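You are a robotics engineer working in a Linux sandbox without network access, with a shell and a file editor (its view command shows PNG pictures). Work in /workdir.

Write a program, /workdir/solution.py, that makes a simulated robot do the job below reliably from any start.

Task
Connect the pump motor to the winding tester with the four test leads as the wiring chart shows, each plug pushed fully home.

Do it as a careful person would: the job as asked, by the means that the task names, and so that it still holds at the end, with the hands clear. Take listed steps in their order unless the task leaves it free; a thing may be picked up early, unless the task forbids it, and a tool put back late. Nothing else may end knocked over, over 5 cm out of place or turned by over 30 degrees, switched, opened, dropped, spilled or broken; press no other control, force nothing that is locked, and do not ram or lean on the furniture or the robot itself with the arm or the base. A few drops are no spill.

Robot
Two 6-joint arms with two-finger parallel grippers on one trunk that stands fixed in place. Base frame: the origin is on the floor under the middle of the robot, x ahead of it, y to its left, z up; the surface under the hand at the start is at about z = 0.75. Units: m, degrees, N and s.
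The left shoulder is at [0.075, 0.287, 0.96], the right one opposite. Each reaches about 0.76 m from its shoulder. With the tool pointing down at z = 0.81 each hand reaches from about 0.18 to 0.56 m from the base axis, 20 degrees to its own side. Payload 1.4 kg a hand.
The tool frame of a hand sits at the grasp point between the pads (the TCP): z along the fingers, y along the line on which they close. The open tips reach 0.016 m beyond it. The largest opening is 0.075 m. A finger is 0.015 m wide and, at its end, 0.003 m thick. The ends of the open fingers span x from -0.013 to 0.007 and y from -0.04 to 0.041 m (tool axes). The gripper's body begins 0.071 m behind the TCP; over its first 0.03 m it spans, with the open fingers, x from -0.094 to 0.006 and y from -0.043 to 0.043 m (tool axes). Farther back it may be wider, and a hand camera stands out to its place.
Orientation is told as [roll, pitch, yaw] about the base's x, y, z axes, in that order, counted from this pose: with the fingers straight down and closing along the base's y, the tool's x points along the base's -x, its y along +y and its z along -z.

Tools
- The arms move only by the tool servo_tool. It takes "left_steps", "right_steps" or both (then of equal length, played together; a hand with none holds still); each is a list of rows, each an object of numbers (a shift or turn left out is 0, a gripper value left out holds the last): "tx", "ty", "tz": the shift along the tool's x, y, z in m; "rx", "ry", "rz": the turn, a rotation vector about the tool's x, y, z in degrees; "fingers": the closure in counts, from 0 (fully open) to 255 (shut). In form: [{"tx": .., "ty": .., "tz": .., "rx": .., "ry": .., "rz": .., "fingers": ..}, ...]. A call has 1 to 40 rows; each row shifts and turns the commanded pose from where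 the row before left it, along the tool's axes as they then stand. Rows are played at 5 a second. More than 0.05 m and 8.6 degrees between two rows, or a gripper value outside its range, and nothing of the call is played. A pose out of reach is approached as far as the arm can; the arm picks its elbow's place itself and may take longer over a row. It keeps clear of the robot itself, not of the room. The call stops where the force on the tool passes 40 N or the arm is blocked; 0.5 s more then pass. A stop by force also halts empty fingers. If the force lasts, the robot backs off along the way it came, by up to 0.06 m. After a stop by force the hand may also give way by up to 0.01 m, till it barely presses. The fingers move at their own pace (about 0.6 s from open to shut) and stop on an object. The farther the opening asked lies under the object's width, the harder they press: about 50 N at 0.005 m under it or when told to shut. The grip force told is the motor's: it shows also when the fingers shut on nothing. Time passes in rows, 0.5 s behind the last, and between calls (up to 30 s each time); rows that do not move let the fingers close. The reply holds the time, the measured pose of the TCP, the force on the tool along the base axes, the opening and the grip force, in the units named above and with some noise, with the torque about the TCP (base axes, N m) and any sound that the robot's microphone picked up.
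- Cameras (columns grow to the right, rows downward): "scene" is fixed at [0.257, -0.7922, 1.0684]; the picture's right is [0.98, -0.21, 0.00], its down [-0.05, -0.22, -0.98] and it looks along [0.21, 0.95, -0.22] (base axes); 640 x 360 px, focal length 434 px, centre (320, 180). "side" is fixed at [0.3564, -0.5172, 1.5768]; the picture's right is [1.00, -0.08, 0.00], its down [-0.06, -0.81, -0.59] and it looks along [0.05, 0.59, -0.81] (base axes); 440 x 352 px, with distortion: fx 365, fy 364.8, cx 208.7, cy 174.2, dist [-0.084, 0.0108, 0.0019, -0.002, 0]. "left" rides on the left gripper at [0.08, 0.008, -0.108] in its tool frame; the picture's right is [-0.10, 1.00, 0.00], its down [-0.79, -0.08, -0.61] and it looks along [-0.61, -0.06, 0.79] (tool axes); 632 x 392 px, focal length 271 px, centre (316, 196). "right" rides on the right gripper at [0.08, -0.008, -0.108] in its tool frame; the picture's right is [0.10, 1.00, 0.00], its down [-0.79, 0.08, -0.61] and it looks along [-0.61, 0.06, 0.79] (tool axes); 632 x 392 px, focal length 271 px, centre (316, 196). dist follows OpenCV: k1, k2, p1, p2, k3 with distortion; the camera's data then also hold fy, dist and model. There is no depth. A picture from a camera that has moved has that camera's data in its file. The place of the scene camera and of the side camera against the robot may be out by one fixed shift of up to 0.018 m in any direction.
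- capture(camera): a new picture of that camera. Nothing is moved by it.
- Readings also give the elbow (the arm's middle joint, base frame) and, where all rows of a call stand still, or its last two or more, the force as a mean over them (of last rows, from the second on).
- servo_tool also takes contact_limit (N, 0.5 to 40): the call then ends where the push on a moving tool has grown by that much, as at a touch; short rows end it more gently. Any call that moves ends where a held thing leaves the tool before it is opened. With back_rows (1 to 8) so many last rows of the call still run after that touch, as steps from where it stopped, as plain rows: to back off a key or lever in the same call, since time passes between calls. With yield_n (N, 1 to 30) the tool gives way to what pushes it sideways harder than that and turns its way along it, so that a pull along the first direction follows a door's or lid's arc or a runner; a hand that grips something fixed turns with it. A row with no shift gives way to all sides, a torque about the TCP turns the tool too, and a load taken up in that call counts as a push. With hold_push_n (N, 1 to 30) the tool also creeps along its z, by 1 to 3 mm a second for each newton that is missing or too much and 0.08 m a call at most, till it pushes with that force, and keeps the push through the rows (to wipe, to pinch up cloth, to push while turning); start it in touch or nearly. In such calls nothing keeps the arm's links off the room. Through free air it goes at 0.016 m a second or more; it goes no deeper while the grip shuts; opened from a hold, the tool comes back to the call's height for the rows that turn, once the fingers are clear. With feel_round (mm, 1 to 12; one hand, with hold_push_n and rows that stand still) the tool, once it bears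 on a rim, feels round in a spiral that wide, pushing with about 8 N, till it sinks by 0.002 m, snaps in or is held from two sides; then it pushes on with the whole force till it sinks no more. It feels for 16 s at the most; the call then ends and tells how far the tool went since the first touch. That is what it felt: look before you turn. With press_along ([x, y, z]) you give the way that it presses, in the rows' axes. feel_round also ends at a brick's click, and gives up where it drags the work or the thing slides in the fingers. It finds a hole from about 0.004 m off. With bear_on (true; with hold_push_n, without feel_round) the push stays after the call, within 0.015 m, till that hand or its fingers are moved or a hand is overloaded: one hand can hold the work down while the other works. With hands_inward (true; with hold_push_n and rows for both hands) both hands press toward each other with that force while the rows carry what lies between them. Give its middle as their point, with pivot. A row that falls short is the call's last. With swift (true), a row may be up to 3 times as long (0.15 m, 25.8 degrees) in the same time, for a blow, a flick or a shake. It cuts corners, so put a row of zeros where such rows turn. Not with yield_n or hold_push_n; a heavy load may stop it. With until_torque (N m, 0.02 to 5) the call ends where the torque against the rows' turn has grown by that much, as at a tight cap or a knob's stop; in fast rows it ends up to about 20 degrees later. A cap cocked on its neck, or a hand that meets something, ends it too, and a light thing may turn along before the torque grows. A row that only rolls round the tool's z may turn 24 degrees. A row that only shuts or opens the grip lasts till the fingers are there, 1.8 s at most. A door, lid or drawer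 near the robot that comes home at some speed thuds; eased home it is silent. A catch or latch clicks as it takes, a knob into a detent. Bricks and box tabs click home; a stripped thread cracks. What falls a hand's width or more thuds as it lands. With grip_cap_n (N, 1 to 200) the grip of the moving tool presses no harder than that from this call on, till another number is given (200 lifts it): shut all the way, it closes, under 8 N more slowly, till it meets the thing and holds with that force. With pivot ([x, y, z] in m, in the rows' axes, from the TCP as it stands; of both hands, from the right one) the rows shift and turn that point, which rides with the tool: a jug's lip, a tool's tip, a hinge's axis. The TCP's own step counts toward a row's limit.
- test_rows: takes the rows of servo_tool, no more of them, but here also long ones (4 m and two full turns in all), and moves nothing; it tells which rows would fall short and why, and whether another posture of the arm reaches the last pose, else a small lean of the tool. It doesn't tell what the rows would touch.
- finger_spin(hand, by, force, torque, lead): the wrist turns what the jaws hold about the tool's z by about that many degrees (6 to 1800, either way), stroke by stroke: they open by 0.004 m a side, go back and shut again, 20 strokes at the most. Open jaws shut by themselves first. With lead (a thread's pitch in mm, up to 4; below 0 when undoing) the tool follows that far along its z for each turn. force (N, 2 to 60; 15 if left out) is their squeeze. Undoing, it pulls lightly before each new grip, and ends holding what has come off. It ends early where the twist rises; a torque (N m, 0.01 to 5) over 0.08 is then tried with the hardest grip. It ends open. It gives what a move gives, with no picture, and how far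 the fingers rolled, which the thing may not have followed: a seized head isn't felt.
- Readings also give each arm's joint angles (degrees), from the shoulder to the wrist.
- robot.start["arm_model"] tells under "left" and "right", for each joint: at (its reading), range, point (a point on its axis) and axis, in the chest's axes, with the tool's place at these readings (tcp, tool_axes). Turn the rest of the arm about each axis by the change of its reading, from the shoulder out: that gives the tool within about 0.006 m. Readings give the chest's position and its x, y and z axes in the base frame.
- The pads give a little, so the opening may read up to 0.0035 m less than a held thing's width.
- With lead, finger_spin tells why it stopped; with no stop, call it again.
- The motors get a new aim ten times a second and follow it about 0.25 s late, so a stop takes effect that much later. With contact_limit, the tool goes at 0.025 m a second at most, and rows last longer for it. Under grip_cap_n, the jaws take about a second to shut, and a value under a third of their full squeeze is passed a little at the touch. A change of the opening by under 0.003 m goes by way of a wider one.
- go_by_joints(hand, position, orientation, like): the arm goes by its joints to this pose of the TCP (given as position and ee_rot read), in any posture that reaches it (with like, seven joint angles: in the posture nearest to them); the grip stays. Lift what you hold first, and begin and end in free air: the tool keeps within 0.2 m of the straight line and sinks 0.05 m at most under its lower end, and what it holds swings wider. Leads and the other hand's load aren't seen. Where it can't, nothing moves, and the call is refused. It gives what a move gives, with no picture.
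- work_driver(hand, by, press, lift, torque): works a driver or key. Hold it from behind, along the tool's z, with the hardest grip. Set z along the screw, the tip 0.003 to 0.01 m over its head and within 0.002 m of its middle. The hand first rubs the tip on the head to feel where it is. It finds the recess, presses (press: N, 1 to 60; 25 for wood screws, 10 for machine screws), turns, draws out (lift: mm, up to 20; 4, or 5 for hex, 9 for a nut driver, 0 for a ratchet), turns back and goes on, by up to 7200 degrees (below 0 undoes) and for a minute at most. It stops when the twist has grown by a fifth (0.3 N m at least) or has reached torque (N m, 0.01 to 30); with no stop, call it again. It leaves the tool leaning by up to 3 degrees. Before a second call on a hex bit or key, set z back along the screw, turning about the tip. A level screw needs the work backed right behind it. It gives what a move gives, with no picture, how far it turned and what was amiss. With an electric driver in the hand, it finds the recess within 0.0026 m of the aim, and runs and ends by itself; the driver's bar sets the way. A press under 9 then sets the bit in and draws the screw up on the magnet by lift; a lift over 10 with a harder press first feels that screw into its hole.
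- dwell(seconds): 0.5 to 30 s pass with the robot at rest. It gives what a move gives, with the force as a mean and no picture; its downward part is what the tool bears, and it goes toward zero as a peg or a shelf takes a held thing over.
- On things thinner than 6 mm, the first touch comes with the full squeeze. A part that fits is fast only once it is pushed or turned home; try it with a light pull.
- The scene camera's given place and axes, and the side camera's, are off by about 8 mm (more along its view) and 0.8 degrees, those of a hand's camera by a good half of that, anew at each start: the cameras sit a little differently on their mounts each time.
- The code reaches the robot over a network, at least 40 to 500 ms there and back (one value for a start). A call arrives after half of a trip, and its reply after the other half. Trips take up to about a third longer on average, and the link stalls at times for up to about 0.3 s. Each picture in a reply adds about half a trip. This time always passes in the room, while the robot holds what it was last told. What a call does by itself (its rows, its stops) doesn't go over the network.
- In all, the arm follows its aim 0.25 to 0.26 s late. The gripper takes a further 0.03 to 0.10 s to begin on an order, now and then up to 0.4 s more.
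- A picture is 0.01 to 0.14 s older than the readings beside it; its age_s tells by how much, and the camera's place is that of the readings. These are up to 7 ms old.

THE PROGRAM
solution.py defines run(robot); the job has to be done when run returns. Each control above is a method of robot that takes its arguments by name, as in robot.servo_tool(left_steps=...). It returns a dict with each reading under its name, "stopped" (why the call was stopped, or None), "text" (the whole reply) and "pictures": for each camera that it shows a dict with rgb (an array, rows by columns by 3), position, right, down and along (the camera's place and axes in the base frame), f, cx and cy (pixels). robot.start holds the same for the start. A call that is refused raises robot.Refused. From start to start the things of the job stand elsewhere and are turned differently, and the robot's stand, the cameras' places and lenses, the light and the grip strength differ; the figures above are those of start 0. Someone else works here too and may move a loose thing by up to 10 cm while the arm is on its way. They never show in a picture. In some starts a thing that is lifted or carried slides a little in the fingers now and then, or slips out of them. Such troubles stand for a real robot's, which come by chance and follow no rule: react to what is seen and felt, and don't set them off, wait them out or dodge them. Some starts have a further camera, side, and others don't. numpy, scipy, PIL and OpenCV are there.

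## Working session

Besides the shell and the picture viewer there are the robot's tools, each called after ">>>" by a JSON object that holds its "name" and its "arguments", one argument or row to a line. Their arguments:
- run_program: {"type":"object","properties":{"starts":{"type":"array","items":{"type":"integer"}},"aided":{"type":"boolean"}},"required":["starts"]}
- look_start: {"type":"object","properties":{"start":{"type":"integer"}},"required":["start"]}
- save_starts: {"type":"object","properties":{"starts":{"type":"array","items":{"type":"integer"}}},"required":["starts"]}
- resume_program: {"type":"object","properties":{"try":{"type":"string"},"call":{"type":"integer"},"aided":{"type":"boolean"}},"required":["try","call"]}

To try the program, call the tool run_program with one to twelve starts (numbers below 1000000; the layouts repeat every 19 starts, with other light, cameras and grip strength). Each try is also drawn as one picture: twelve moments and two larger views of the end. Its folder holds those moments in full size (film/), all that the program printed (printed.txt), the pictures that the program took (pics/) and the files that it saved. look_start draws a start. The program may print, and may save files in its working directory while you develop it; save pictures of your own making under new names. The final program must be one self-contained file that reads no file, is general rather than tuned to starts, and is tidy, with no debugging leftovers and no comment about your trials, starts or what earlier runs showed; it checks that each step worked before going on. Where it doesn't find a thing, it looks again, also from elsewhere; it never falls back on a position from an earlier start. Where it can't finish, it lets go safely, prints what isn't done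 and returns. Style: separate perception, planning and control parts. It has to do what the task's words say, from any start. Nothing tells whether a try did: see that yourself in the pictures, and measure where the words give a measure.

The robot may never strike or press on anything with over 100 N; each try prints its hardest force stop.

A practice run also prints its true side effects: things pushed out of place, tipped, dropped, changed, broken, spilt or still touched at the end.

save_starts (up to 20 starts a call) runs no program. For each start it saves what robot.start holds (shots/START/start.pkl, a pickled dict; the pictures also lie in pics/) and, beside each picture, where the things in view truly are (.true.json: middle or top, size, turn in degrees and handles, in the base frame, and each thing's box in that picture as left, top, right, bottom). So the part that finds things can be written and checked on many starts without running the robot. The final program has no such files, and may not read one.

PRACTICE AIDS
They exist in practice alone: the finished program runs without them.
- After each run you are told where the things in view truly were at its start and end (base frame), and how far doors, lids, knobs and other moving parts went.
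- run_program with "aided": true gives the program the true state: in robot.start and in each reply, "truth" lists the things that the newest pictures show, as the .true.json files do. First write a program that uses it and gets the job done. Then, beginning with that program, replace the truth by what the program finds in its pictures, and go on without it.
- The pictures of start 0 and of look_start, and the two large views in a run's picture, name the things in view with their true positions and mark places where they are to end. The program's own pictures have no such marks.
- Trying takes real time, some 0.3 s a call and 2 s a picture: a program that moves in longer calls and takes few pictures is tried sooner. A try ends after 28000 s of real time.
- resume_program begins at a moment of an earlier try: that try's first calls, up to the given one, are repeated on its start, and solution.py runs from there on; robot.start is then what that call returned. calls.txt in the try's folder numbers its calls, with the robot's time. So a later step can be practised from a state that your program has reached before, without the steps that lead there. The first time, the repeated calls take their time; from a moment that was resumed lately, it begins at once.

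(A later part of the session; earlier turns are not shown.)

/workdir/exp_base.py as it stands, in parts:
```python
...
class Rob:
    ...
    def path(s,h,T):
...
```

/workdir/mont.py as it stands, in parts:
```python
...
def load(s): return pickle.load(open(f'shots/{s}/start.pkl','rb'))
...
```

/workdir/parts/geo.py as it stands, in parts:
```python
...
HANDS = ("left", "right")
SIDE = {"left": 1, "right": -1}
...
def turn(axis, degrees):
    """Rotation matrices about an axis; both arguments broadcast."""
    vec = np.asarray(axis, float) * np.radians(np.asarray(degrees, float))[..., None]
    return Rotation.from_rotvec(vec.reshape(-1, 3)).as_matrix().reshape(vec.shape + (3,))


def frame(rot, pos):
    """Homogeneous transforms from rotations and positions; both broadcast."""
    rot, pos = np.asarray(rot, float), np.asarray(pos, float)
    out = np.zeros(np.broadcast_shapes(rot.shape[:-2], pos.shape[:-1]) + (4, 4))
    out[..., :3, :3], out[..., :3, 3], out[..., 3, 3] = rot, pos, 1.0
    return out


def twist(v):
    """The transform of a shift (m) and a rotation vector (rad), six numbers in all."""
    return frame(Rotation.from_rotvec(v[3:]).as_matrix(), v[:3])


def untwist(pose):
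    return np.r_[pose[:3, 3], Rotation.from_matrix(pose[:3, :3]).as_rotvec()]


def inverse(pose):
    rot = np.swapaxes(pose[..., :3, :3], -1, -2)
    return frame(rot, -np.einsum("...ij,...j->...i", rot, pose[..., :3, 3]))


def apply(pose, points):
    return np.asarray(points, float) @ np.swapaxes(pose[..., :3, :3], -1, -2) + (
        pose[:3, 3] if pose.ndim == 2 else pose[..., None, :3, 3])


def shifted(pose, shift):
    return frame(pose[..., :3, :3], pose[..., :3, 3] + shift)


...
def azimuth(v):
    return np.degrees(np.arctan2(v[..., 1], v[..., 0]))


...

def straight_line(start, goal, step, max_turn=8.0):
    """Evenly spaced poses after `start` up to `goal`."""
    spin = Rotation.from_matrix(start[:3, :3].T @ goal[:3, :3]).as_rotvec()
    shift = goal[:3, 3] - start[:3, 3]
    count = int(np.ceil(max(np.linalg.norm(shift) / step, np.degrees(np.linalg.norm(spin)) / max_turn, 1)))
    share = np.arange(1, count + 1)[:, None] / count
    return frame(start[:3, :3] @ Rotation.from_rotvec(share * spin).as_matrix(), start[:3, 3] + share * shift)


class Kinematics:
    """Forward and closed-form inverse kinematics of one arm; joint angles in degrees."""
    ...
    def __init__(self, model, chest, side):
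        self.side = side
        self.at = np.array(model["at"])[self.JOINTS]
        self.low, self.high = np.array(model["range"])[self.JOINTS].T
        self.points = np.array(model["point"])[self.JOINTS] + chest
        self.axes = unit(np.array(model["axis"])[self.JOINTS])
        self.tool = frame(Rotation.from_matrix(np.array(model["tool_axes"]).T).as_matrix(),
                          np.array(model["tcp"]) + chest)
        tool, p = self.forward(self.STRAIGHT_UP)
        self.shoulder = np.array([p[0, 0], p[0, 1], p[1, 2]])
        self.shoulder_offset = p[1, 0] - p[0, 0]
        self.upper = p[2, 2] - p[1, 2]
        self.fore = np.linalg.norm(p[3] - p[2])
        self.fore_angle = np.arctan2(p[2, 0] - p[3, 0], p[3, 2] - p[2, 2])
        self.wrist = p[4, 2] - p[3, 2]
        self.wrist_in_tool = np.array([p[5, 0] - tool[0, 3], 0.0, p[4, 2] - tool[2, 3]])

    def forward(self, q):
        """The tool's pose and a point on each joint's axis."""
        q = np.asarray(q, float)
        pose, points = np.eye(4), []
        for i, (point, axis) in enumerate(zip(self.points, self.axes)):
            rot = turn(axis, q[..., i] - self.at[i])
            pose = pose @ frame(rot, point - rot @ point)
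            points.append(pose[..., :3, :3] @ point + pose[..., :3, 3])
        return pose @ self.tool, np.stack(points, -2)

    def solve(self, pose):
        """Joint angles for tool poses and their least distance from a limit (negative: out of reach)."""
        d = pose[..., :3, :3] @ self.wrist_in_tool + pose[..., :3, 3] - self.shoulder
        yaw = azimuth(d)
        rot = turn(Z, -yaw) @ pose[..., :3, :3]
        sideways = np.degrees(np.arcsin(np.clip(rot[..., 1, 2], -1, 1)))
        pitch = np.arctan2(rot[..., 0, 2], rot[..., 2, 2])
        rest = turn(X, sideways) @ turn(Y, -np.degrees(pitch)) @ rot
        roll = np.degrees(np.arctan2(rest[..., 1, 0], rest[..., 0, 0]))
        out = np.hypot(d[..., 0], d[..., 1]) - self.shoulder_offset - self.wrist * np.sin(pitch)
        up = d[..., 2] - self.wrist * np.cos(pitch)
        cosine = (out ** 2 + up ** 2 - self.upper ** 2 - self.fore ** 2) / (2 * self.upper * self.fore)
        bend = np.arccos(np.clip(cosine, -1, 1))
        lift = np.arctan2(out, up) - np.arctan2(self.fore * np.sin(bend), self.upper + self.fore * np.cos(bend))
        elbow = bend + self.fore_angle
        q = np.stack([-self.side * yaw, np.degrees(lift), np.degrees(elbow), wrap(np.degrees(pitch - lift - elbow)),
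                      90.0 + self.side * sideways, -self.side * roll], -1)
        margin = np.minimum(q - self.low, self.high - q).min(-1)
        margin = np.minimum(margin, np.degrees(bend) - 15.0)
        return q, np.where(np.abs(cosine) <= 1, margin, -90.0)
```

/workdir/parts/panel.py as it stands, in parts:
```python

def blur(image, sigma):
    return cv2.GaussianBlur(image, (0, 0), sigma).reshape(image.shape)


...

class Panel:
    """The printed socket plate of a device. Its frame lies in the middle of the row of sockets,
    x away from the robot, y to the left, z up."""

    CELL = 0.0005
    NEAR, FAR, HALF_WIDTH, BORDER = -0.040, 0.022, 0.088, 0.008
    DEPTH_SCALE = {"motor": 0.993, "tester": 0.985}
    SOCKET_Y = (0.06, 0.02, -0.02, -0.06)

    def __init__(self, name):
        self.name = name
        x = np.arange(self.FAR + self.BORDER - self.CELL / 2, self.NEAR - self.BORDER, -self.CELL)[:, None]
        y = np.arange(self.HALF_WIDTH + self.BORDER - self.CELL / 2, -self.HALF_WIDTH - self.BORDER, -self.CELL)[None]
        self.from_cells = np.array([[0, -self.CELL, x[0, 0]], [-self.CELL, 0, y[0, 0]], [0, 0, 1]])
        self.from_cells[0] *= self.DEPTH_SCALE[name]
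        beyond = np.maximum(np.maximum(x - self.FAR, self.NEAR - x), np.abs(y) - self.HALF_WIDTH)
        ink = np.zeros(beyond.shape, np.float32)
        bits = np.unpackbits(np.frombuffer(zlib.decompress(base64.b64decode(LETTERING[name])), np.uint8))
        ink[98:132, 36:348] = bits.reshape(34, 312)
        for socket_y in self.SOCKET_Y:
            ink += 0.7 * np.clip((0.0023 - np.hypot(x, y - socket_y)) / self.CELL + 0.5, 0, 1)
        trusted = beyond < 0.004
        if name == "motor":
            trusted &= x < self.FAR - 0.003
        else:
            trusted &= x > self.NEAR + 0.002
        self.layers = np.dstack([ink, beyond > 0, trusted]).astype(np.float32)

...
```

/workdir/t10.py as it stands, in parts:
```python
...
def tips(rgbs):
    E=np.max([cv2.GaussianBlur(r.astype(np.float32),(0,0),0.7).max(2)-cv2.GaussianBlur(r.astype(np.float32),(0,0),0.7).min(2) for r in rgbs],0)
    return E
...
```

View /workdir/viz/a.png

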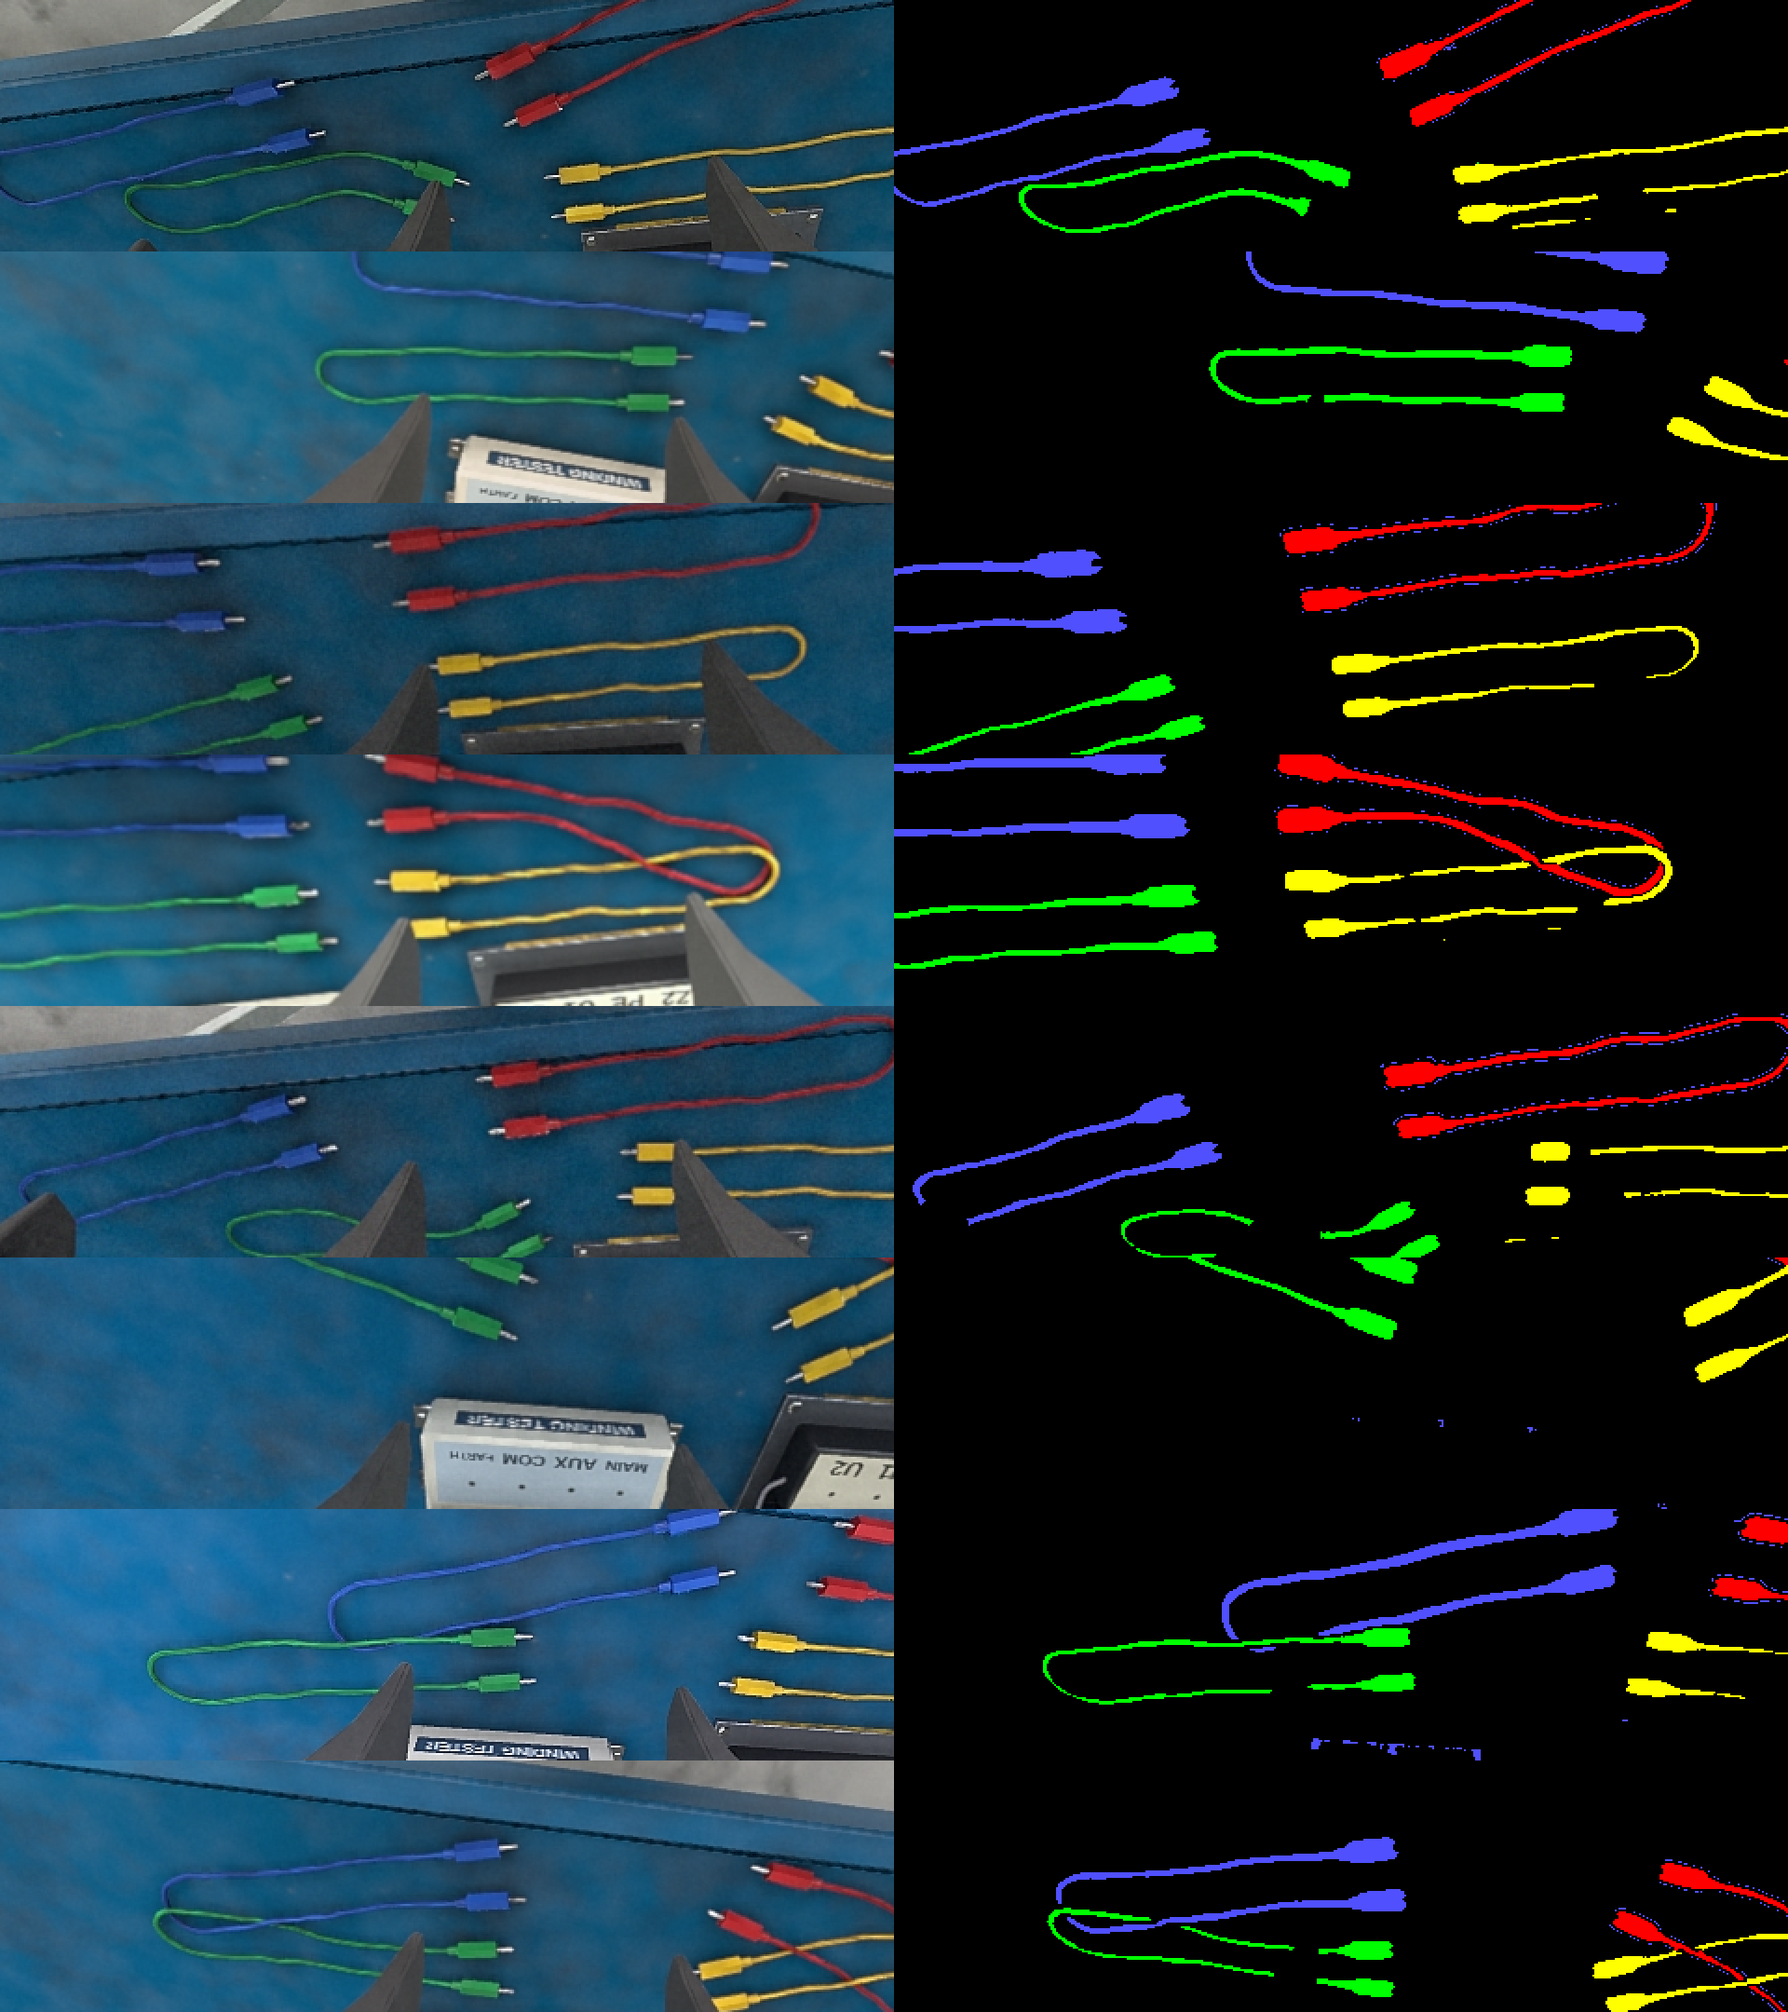

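```bash
cd /workdir; python - <<'E'
s=open('parts/geo.py').read()
old=s[s.index("    def forward(self, q):"):s.index("    def solve(self, pose):")]
new='''    def chain(self, q):
        """The tool's pose, a point on each joint's axis and these axes."""
        q = np.asarray(q, float)
        pose, points, axes = np.eye(4), [], []
        for i, (point, axis) in enumerate(zip(self.points, self.axes)):
            rot = turn(axis, q[..., i] - self.at[i])
            pose = pose @ frame(rot, point - rot @ point)
            points.append(pose[..., :3, :3] @ point + pose[..., :3, 3])
            axes.append(pose[..., :3, :3] @ axis)
        return pose @ self.tool, np.stack(points, -2), np.stack(axes, -2)

    def forward(self, q):
        return self.chain(q)[0]

    def levers(self, q):
        """The lever of the hand's weight about each joint."""
        tool, points, axes = self.chain(q)
        return np.sum(axes * np.cross(apply(tool, [[-0.04, 0.0, -0.10]]) - points, -Z), -1)

'''
s=s.replace(old,new).replace("tool, p = self.forward(self.STRAIGHT_UP)","tool, p, _ = self.chain(self.STRAIGHT_UP)")
s=s.replace('''def twist(v):
    """The transform of a shift (m) and a rotation vector (rad), six numbers in all."""
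    return frame(Rotation.from_rotvec(v[3:]).as_matrix(), v[:3])


def untwist(pose):
    return np.r_[pose[:3, 3], Rotation.from_matrix(pose[:3, :3]).as_rotvec()]
''','''def twist(v):
    """The transform of a shift (m) and a rotation vector (rad), six numbers in all."""
    v = np.asarray(v, float)
    return frame(Rotation.from_rotvec(v[..., 3:]).as_matrix(), v[..., :3])


def untwist(pose):
    return np.concatenate([pose[..., :3, 3], Rotation.from_matrix(pose[..., :3, :3]).as_rotvec()], -1)
''')
s=s.replace('''def straight_line(''','''def box_corners(low, high):
    return np.array(list(itertools.product(*zip(low, high))))


def robust_fit(misses, start, steps, rounds=6):
    """Gauss-Newton on `misses(x)`, which gives the misses and a weight for each."""
    x = np.array(start, float)
    for _ in range(rounds):
        miss, weight = misses(x)
        slopes = np.array([misses(x + steps * e)[0] - miss for e in np.eye(len(x))])
        x -= steps * np.linalg.solve(slopes * weight @ slopes.T, slopes @ (weight * miss))
    return x


def straight_line(''')
open('parts/geo.py','w').write(s)
E
cat > parts/facts.py <<'E'


# ======================================================================================
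# The job and the things it is done with
# ======================================================================================

TABLE = 0.75
SOCKETS = {"motor": ("Z2", "PE", "U1", "U2"), "tester": ("MAIN", "AUX", "COM", "EARTH")}
SOCKET_Y = (0.06, 0.02, -0.02, -0.06)
WIRING = {"red": {"motor": "U1", "tester": "MAIN"}, "blue": {"motor": "Z2", "tester": "AUX"},
          "yellow": {"motor": "U2", "tester": "COM"}, "green": {"motor": "PE", "tester": "EARTH"}}
HUES = {"red": (340, 375), "yellow": (36, 62), "green": (115, 168), "blue": (212, 245)}
PLATE_HEIGHT = {"motor": 0.042, "tester": 0.047}

# A plug's frame lies in the middle of its body's front face, with z along the pin.
PIN, BODY, RELIEF = 0.015, 0.033, 0.010
LYING = TABLE + 0.0065

# Sections of a finger in the tool's frame: z, back x, front x, thickness.
FINGER = np.array([[0.017, -0.003, 0.006, 0.002], [0.010, -0.013, 0.006, 0.003], [-0.013, -0.031, 0.006, 0.005],
                   [-0.050, -0.060, 0.008, 0.020], [-0.071, -0.094, 0.008, 0.020]])
FINGERTIP = np.array([0.0058, 0.0015, 0.016])
FULL_GAP = 0.075


def finger_sections(gap):
    """The corners of both fingers' sections, indexed by finger, section and corner."""
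    return np.array([[[[x, side * (gap / 2 + y), z] for x in (back, front) for y in (0, thickness)]
                      for z, back, front, thickness in FINGER] for side in (-1, 1)])


def hand_hulls(gap):
    """Convex pieces of a gripper in the tool's frame."""
    pieces = [finger[part].reshape(-1, 3) for finger in finger_sections(gap) for part in (np.s_[:3], np.s_[2:])]
    return pieces + [box_corners((-0.094, -0.05, -0.10), (0.008, 0.05, -0.062))]
E
cat > parts/calib.py <<'E'


class Calibration:
    """Where the hands, their cameras and the two devices really are.

    Each arm has unknown joint offsets, a sag under the hand's weight, a shift of its readings and
    a seat of its camera. These and the devices' places are fitted to all that was seen and touched."""

    ARM_SPREAD = np.r_[[1.5] * 6, [3.0] * 6, [0.001] * 3, [0.0045] * 3, [0.008] * 3]
    ARM_MEAN = np.r_[[0.0] * 6, [2.5] * 6, [0.0] * 9]
    PLATE_NOISE = np.diag(np.array([0.0007, 0.001, 0.0007, 0.006, 0.01, 0.004]) ** 2)

    def __init__(self, kinematics, mounts):
        self.kinematics, self.mounts = kinematics, mounts
        self.arms = {hand: self.ARM_MEAN.copy() for hand in HANDS}
        self.places = {}
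        self.plates = {hand: [] for hand in HANDS}
        self.touches = {hand: [] for hand in HANDS}
        self.tips = {}

    def true_joints(self, hand, q):
        return q + self.arms[hand][:6] + self.arms[hand][6:12] * self.kinematics[hand].levers(q)

    def tool(self, hand, q):
        """The tool's pose at these joint readings."""
        return shifted(self.kinematics[hand].forward(self.true_joints(hand, q)), self.arms[hand][12:15])

    def joints(self, hand, tool):
        """The joint readings at which the tool has this pose, and their distance from the limits."""
        q, margin = self.kinematics[hand].solve(shifted(tool, -self.arms[hand][12:15]))
        first = 2 * q - self.true_joints(hand, q)
        read = first + q - self.true_joints(hand, first)
        return read, np.minimum(margin + 2.0, self.kinematics[hand].margin(read))

    def mount(self, hand):
        """The camera's pose in the tool's frame."""
        return self.mounts[hand] @ twist(self.arms[hand][15:])

    def device(self, name):
        return frame(turn(Z, np.degrees(self.places[name][3])), self.places[name][:3])

    def add_plate(self, hand, q, name, in_camera, information):
        if name not in self.places:
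            pose = self.tool(hand, q) @ self.mount(hand) @ in_camera
            self.places[name] = np.r_[pose[:3, 3], np.radians(azimuth(pose[:3, 0]))]
        spread = np.linalg.inv(information + 100 * np.eye(6)) + self.PLATE_NOISE
        self.plates[hand].append((q, name, in_camera, np.linalg.inv(np.linalg.cholesky(spread))))

    def add_touch(self, hand, q, point):
        """A point of the hand was on the table at these joint readings."""
        self.touches[hand].append((q, point))

    def add_tips(self, hand, points, rays):
        """Points of the fingers were seen along these rays of the hand's camera."""
        self.tips[hand] = (points, rays)

    def fit(self):
        names, size = list(self.places), len(self.ARM_MEAN)

        def misses(x):
            self.arms = dict(zip(HANDS, x[:2 * size].reshape(2, -1)))
            self.places = dict(zip(names, x[2 * size:].reshape(-1, 4)))
            sure = [(self.arms[hand] - self.ARM_MEAN) / self.ARM_SPREAD for hand in HANDS]
            sure.append([(self.places[name][2] - TABLE - PLATE_HEIGHT[name]) / 0.001 for name in names])
            sure = np.concatenate(sure)
            found = np.concatenate([part for hand in HANDS for part in self.misses(hand)] + [[]])
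            return np.r_[sure, found], np.r_[np.ones(len(sure)), 1 / np.sqrt(1 + (found / 2) ** 2)]

        start = np.concatenate([self.arms[hand] for hand in HANDS] + [self.places[name] for name in names])
        steps = np.r_[self.ARM_SPREAD, self.ARM_SPREAD, [0.01] * 4 * len(names)] * 0.01
        misses(robust_fit(misses, start, steps, rounds=2))

    def misses(self, hand):
        if self.plates[hand]:
            q, names, in_camera, whiten = zip(*self.plates[hand])
            devices = {name: inverse(self.device(name)) for name in self.places}
            seen = self.tool(hand, np.array(q)) @ self.mount(hand) @ np.array(in_camera)
            yield np.einsum("nij,nj->ni", whiten, untwist(np.array([devices[n] for n in names]) @ seen)).ravel()
        if self.touches[hand]:
            q, points = map(np.array, zip(*self.touches[hand]))
            yield (apply(self.tool(hand, q), points[:, None])[:, 0, 2] - TABLE) / 0.001
        if hand in self.tips:
            points, rays = self.tips[hand]
            seen = apply(inverse(self.mount(hand)), points)
            yield (seen[:, :2] / seen[:, 2:] - rays[:, :2]).ravel() / 0.002
E
python - <<'E'
s=open('/workdir/parts/geo.py').read()
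s=s.replace('''        margin = np.minimum(q - self.low, self.high - q).min(-1)
        margin = np.minimum(margin, np.degrees(bend) - 15.0)
        return q, np.where(np.abs(cosine) <= 1, margin, -90.0)''','''        margin = np.minimum(self.margin(q), np.degrees(bend) - 15.0)
        return q, np.where(np.abs(cosine) <= 1, margin, -90.0)

    def margin(self, q):
        return np.minimum(q - self.low, self.high - q).min(-1)''')
open('/workdir/parts/geo.py','w').write(s)
s=open('/workdir/parts/panel.py').read()
a=s.index("def blur("); b=s.index("class Panel:")
open('/workdir/parts/panel.py','w').write("\n\n"+s[b:].replace("    SOCKET_Y = (0.06, 0.02, -0.02, -0.06)\n","").replace("self.SOCKET_Y","SOCKET_Y"))
E
cat > parts/picture.py <<'E'


def blur(image, sigma):
    return cv2.GaussianBlur(image, (0, 0), sigma).reshape(image.shape)


def grow(mask, radius):
    size = 2 * int(round(radius)) + 1
    return cv2.dilate(mask.astype(np.uint8), cv2.getStructuringElement(cv2.MORPH_ELLIPSE, (size, size))) > 0


def camera_pose(data):
    axes = np.array([data["right"], data["down"], data["along"]], float).T
    return frame(Rotation.from_matrix(axes).as_matrix(), data["position"])


class Picture:
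    """A pinhole picture with the best known pose of its camera."""

    def __init__(self, data, pose):
        self.rgb = np.asarray(data["rgb"], np.float32)
        self.pose = pose
        self.f = float(data["f"])
        self.centre = np.array([data["cx"], data["cy"]]) - 0.5
        self.size = np.array(self.rgb.shape[1::-1])
        self.free = np.ones(self.rgb.shape[:2], bool)
        hue, self.saturation, self.value = cv2.split(cv2.cvtColor(blur(self.rgb, 0.7) / 255, cv2.COLOR_RGB2HSV))
        vivid = (self.saturation > 0.42) & (self.value > 0.08)
        self.masks = {colour: vivid & ((hue - low) % 360 < high - low) for colour, (low, high) in HUES.items()}
        self.masks["blue"] &= ~grow(self.masks["red"], 2)

    def pixels(self, in_camera):
        return in_camera[..., :2] / np.maximum(in_camera[..., 2:], 1e-3) * self.f + self.centre

    def project(self, points):
        return self.pixels((np.asarray(points) - self.pose[:3, 3]) @ self.pose[:3, :3])

    def rays(self, pixels):
        """Directions in the camera's frame, of unit depth."""
        flat = (np.asarray(pixels, float) - self.centre) / self.f
        return np.concatenate([flat, np.ones(flat.shape[:-1] + (1,))], -1)

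    def on_level(self, pixels, height):
        rays = self.rays(pixels) @ self.pose[:3, :3].T
        return self.pose[:3, 3] + rays * (height - self.pose[2, 3]) / np.minimum(rays[..., 2:], -1e-3)

    def pixels_per_metre(self, point):
        return self.f / max((point - self.pose[:3, 3]) @ self.pose[:3, 2], 0.02)

    def sample(self, image, points):
        """The image's values at a grid of points; 0 outside the picture."""
        uv = self.project(points).astype(np.float32)
        return cv2.remap(image.astype(np.float32), uv[..., 0], uv[..., 1], cv2.INTER_LINEAR)

    def silhouette(self, hulls):
        mask = np.zeros(self.free.shape, np.uint8)
        for points in hulls:
            if ((points - self.pose[:3, 3]) @ self.pose[:3, 2]).max() > 0.02:
                corners = np.int32(np.clip(self.project(points), -8000, 8000) * 8)
                cv2.fillConvexPoly(mask, cv2.convexHull(corners), 1, shift=3)
        return mask > 0

    def cover(self, hulls, margin):
        """Marks what these convex things may hide."""
        self.free &= ~grow(self.silhouette(hulls), margin)


def find_fingertips(pictures, mount):
    """The open fingers' tips, as points of the tool's frame and rays of its camera. The fingers are
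    the grey shapes that stay in place while the background changes."""
    picture = pictures[0]
    vivid = np.minimum(np.max([p.saturation * p.value / (p.value + 0.04) for p in pictures], 0), 0.45)
    found = []
    for side, sections in zip((-1, 1), finger_sections(FULL_GAP)):
        tip = (FINGERTIP + [0, FULL_GAP / 2, 0]) * [1, side, 1]
        expected = picture.pixels(apply(inverse(mount), tip))
        corners = picture.pixels(apply(inverse(mount), sections[:3].reshape(-1, 3))) - expected + [16, 10]
        wedge = np.zeros((36, 33), np.uint8)
        cv2.fillConvexPoly(wedge, cv2.convexHull(np.int32(corners * 8)), 255, cv2.LINE_AA, 3)
        left, top = np.maximum(expected - [56, 50], 0).astype(int)
        score = cv2.matchTemplate(vivid[top:top + 116, left:left + 113], -wedge.astype(np.float32), cv2.TM_CCOEFF_NORMED)
        score = cv2.resize(score, None, fx=5, fy=5, interpolation=cv2.INTER_CUBIC)
        if score.max() < 0.75:
            return None
        at = (np.array(np.unravel_index(score.argmax(), score.shape))[::-1] - 2) / 5
        found.append((tip, picture.rays(at + [left + 16, top + 10])))
    return tuple(map(np.array, zip(*found)))
E
cat > lab.py <<'E'
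import os; os.environ['OMP_NUM_THREADS']='1'; os.environ['OPENBLAS_NUM_THREADS']='1'
import pickle,glob,time,sys
for _p in 'geo facts ink picture panel plugs calib'.split():
    if os.path.exists(f'/workdir/parts/{_p}.py'): exec(compile(open(f'/workdir/parts/{_p}.py').read(),f'/workdir/parts/{_p}.py','exec'))
np.set_printoptions(precision=4,suppress=True,linewidth=200)
def read_pose(r,h):
    return frame(Rotation.from_euler('xyz',r[h+'_ee_rot'],degrees=True).as_matrix()@np.diag([-1.,1,-1]),r[h+'_position'])
def grid(x0,x1,y0,y1,res,z=0):
    x,y=np.meshgrid(np.arange(x1-res/2,x0,-res),np.arange(y1-res/2,y0,-res),indexing='ij')
    return np.stack([x,y,np.full_like(x,z)],-1)
def tile(ims,c):
    ims=list(ims)
    while len(ims)%c: ims.append(np.zeros_like(ims[0]))
    return np.vstack([np.hstack(ims[i:i+c]) for i in range(0,len(ims),c)])
def show(im,name='a'): cv2.imwrite(f'/workdir/viz/{name}.png',np.clip(im[...,::-1] if im.ndim==3 else im,0,255).astype(np.uint8))
def calibrated(run):
    L=pickle.load(open(f'/workdir/runs/{run}/log.pkl','rb')); st=L[0][2]
    kin={h:Kinematics(st['arm_model'][h],np.array(st['chest position']),SIDE[h]) for h in HANDS}
    cal=Calibration(kin,{h:inverse(read_pose(st,h))@camera_pose(st['pictures'][h]) for h in HANDS})
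    pics=[]
    for tag,c,last,r in L[1:]:
        p=Picture(r['pictures'][c],camera_pose(r['pictures'][c])); p.h=c; p.q=kin[c].solve(read_pose(last,c))[0]; p.truth=r.get('truth'); p.last=last; pics.append(p)
    for h in HANDS:
        t=find_fingertips([p for p in pics if p.h==h][:5],cal.mount(h)); cal.add_tips(h,*t)
    for o in pickle.load(open('/workdir/obs.pkl','rb')):
        if o[0]==run and o[8]>0.88: cal.add_plate(o[2],pics[o[1]].q,o[3],o[6],o[7])
    for i in range(3): t0=time.time(); cal.fit()
    cal.dt=time.time()-t0
    for p in pics:
        p.tool=cal.tool(p.h,p.q); p.pose=p.tool@cal.mount(p.h); p.cover([apply(p.tool,x) for x in hand_hulls(0.075)],3)
    return cal,pics
RUNS=['006_start0','006_start22','006_start26','006_start33']
E
cat > t15.py <<'E'
from lab import *
ims=[]
for run in RUNS:
    cal,pics=calibrated(run); print(run,cal.places,cal.dt)
    for h in HANDS:
        print('  ',cal.arms[h][:12].round(1),(cal.arms[h][12:18]*1000).round(1),np.degrees(cal.arms[h][18:]).round(1),[np.sqrt((m**2).mean()).round(2) for m in cal.misses(h)])
        p=[p for p in pics if p.h==h][0]; im=p.rgb.copy(); im[~p.free]=im[~p.free]*0.7+[70,0,0]; ims.append(im)
show(tile(ims[:6],3))
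out=[]
for s in range(19):
    st=pickle.load(open(f'shots/{s}/start.pkl','rb'))
    for h in HANDS:
        p=Picture(st['pictures'][h],camera_pose(st['pictures'][h])); M=inverse(read_pose(st,h))@p.pose
        t=find_fingertips([p],M)
        if t is None: continue
        r=t[1]@M[:3,:3].T; out.append((M[:3,3]+r*(0.016-M[2,3])/r[:,2:]).ravel())
print(len(out),np.mean(out,0),np.std(out,0))
E
python t15.py
```

```text
Traceback (most recent call last):
  File "/workdir/t15.py", line 4, in <module>
    cal,pics=calibrated(run); print(run,cal.places,cal.dt)
             ~~~~~~~~~~^^^^^
  File "/workdir/lab.py", line 24, in calibrated
    t=find_fingertips([p for p in pics if p.h==h][:5],cal.mount(h)); cal.add_tips(h,*t)
                                                                     ~~~~~~~~~~~~^^^^^^
TypeError: Value after * must be an iterable, not NoneType
```

View /workdir/viz/a.png

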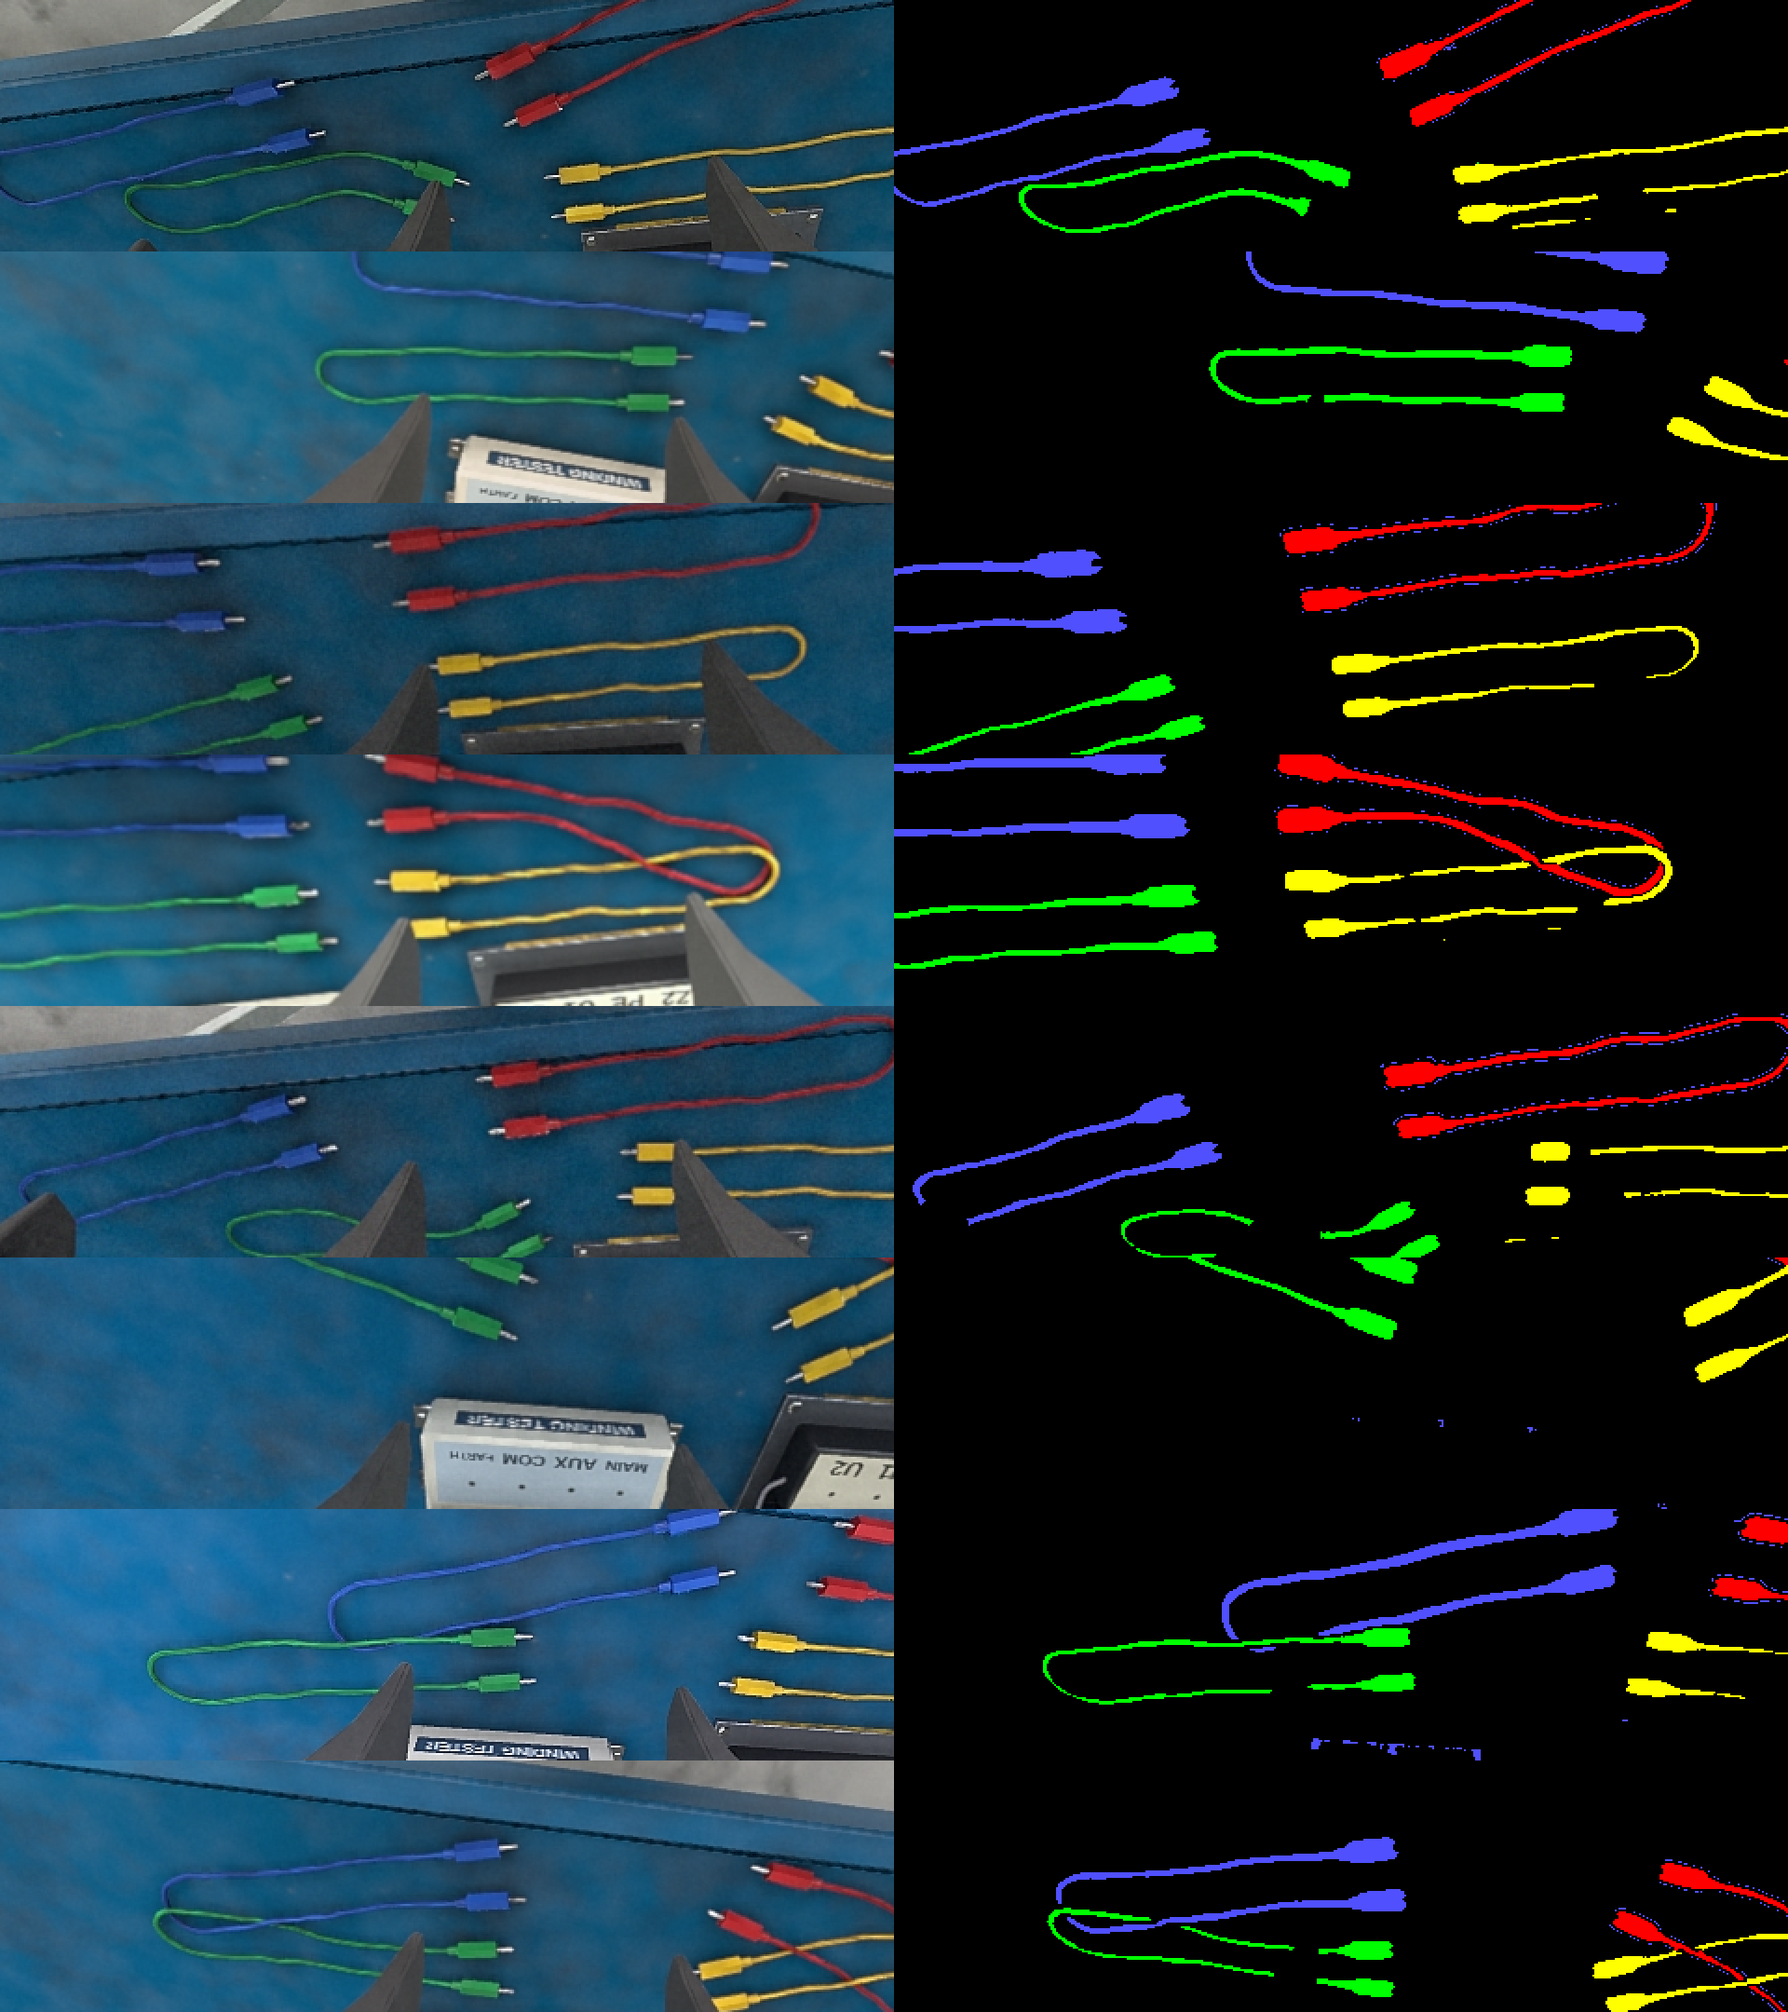

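```bash
cd /workdir; sed -i 's/\[p for p in pics if p.h==h\]\[:5\]/[p for p in pics if p.h==h]/' lab.py; sed -i 's/        if score.max() < 0.75:/        print(round(score.max(),2),end=" ")\n        if score.max() < 0.75:/' parts/picture.py; python t15.py; sed -i '/print(round(score.max/d' parts/picture.py
```

```text
0.99 0.96 0.97 0.97 006_start0 {'motor': array([ 0.5545,  0.1918,  0.7912, -0.0177]), 'tester': array([ 0.5577, -0.1087,  0.7971, -0.0177])} 0.0909426212310791
   [ 1.1 -0.6 -0.5 -1.8  0.6 -1.2  2.5  1.8  3.9  3.4  6.7  2.6] [-0.1 -0.6  0.4 -5.1 -4.9  4.3] [-0.1 -0.   0.4] [np.float64(0.47), np.float64(0.56)]
   [-1.2  0.9 -1.6  1.7  0.1 -1.   2.5  0.8  3.8  4.9  6.1  2.6] [ 0.1  0.6  0.2 -0.3  4.2  2.8] [-0.2 -0.4 -0.4] [np.float64(0.78), np.float64(0.97)]
0.98 0.95 0.94 0.99 006_start22 {'motor': array([0.5602, 0.151 , 0.7909, 0.0088]), 'tester': array([ 0.5713, -0.1497,  0.7973,  0.0097])} 0.09056210517883301
   [-1.2  0.7 -1.2 -1.4 -2.   0.7  2.5  0.7  2.4  4.8  8.2  2.4] [ 0.1 -0.8  0.7 -1.6 -1.4  9. ] [ 0.3 -0.2  0.7] [np.float64(0.58), np.float64(1.09)]
   [ 0.5  0.5 -1.7 -2.5  1.  -4.5  2.5  0.8  3.7  3.9  8.4  2.5] [-0.1  0.8  0.1  4.4  2.3  1.9] [ 0.   0.2 -0.5] [np.float64(0.79), np.float64(1.09)]
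0.98 0.98 0.98 0.98 006_start26 {'motor': array([0.5517, 0.2005, 0.7911, 0.0016]), 'tester': array([ 0.5611, -0.0997,  0.7973,  0.003 ])} 0.09449291229248047
   [-0.8  0.  -0.5 -0.3 -1.7 -1.   2.5  1.6  2.2  4.9  7.6  2.5] [ 0.   0.4  0.5  2.9 -3.9  5.9] [ 0.3 -0.4  0.2] [np.float64(0.54), np.float64(0.81)]
   [ 0.3  0.7 -1.7  0.2  1.6  2.6  2.5  0.5  4.1  5.7  8.7  2.5] [-0.  -0.4  0.2  1.1 -7.3  0.7] [-0.5 -0.3 -0.3] [np.float64(0.77), np.float64(0.72)]
0.97 0.98 0.99 0.97 006_start33 {'motor': array([0.5515, 0.2543, 0.7914, 0.0061]), 'tester': array([ 0.5627, -0.0456,  0.7967,  0.0067])} 0.09093546867370605
   [ 0.4  0.6 -0.4 -0.1  2.  -4.2  2.5  0.3  1.5  3.   9.6  2.5] [-0.  -1.5  0.5  2.7 -1.1  2.3] [0.4 0.3 0.8] [np.float64(0.72), np.float64(0.8)]
   [ 0.4  0.5 -1.6 -0.9  0.5 -1.6  2.5  1.1  4.3  4.9  7.5  2.6] [ 0.   1.5  0.4 -3.3 -3.6  6.8] [0.1 0.2 0.3] [np.float64(0.76), np.float64(0.63)]
0.96 0.92 0.96 0.96 0.97 0.88 0.58 0.94 0.92 0.98 0.95 0.98 0.92 0.85 0.93 0.9 0.88 0.97 0.97 0.95 0.9 0.98 0.97 0.94 0.77 0.97 0.85 0.96 0.94 0.96 0.95 0.98 0.6 0.73 0.97 0.86 0.96 0.95 0.93 0.91 0.98 0.93 0.94 0.83 0.94 0.89 0.92 0.59 0.95 0.94 0.97 0.89 0.97 0.96 0.97 0.82 0.98 0.96 0.98 0.73 0.95 0.87 0.95 0.96 0.98 0.96 0.92 0.93 0.98 0.98 0.98 0.66 0.96 0.96 32 [ 0.0053 -0.0395  0.016   0.0055  0.0405  0.016 ] [0.0042 0.003  0.     0.0042 0.0034 0.    ]
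```

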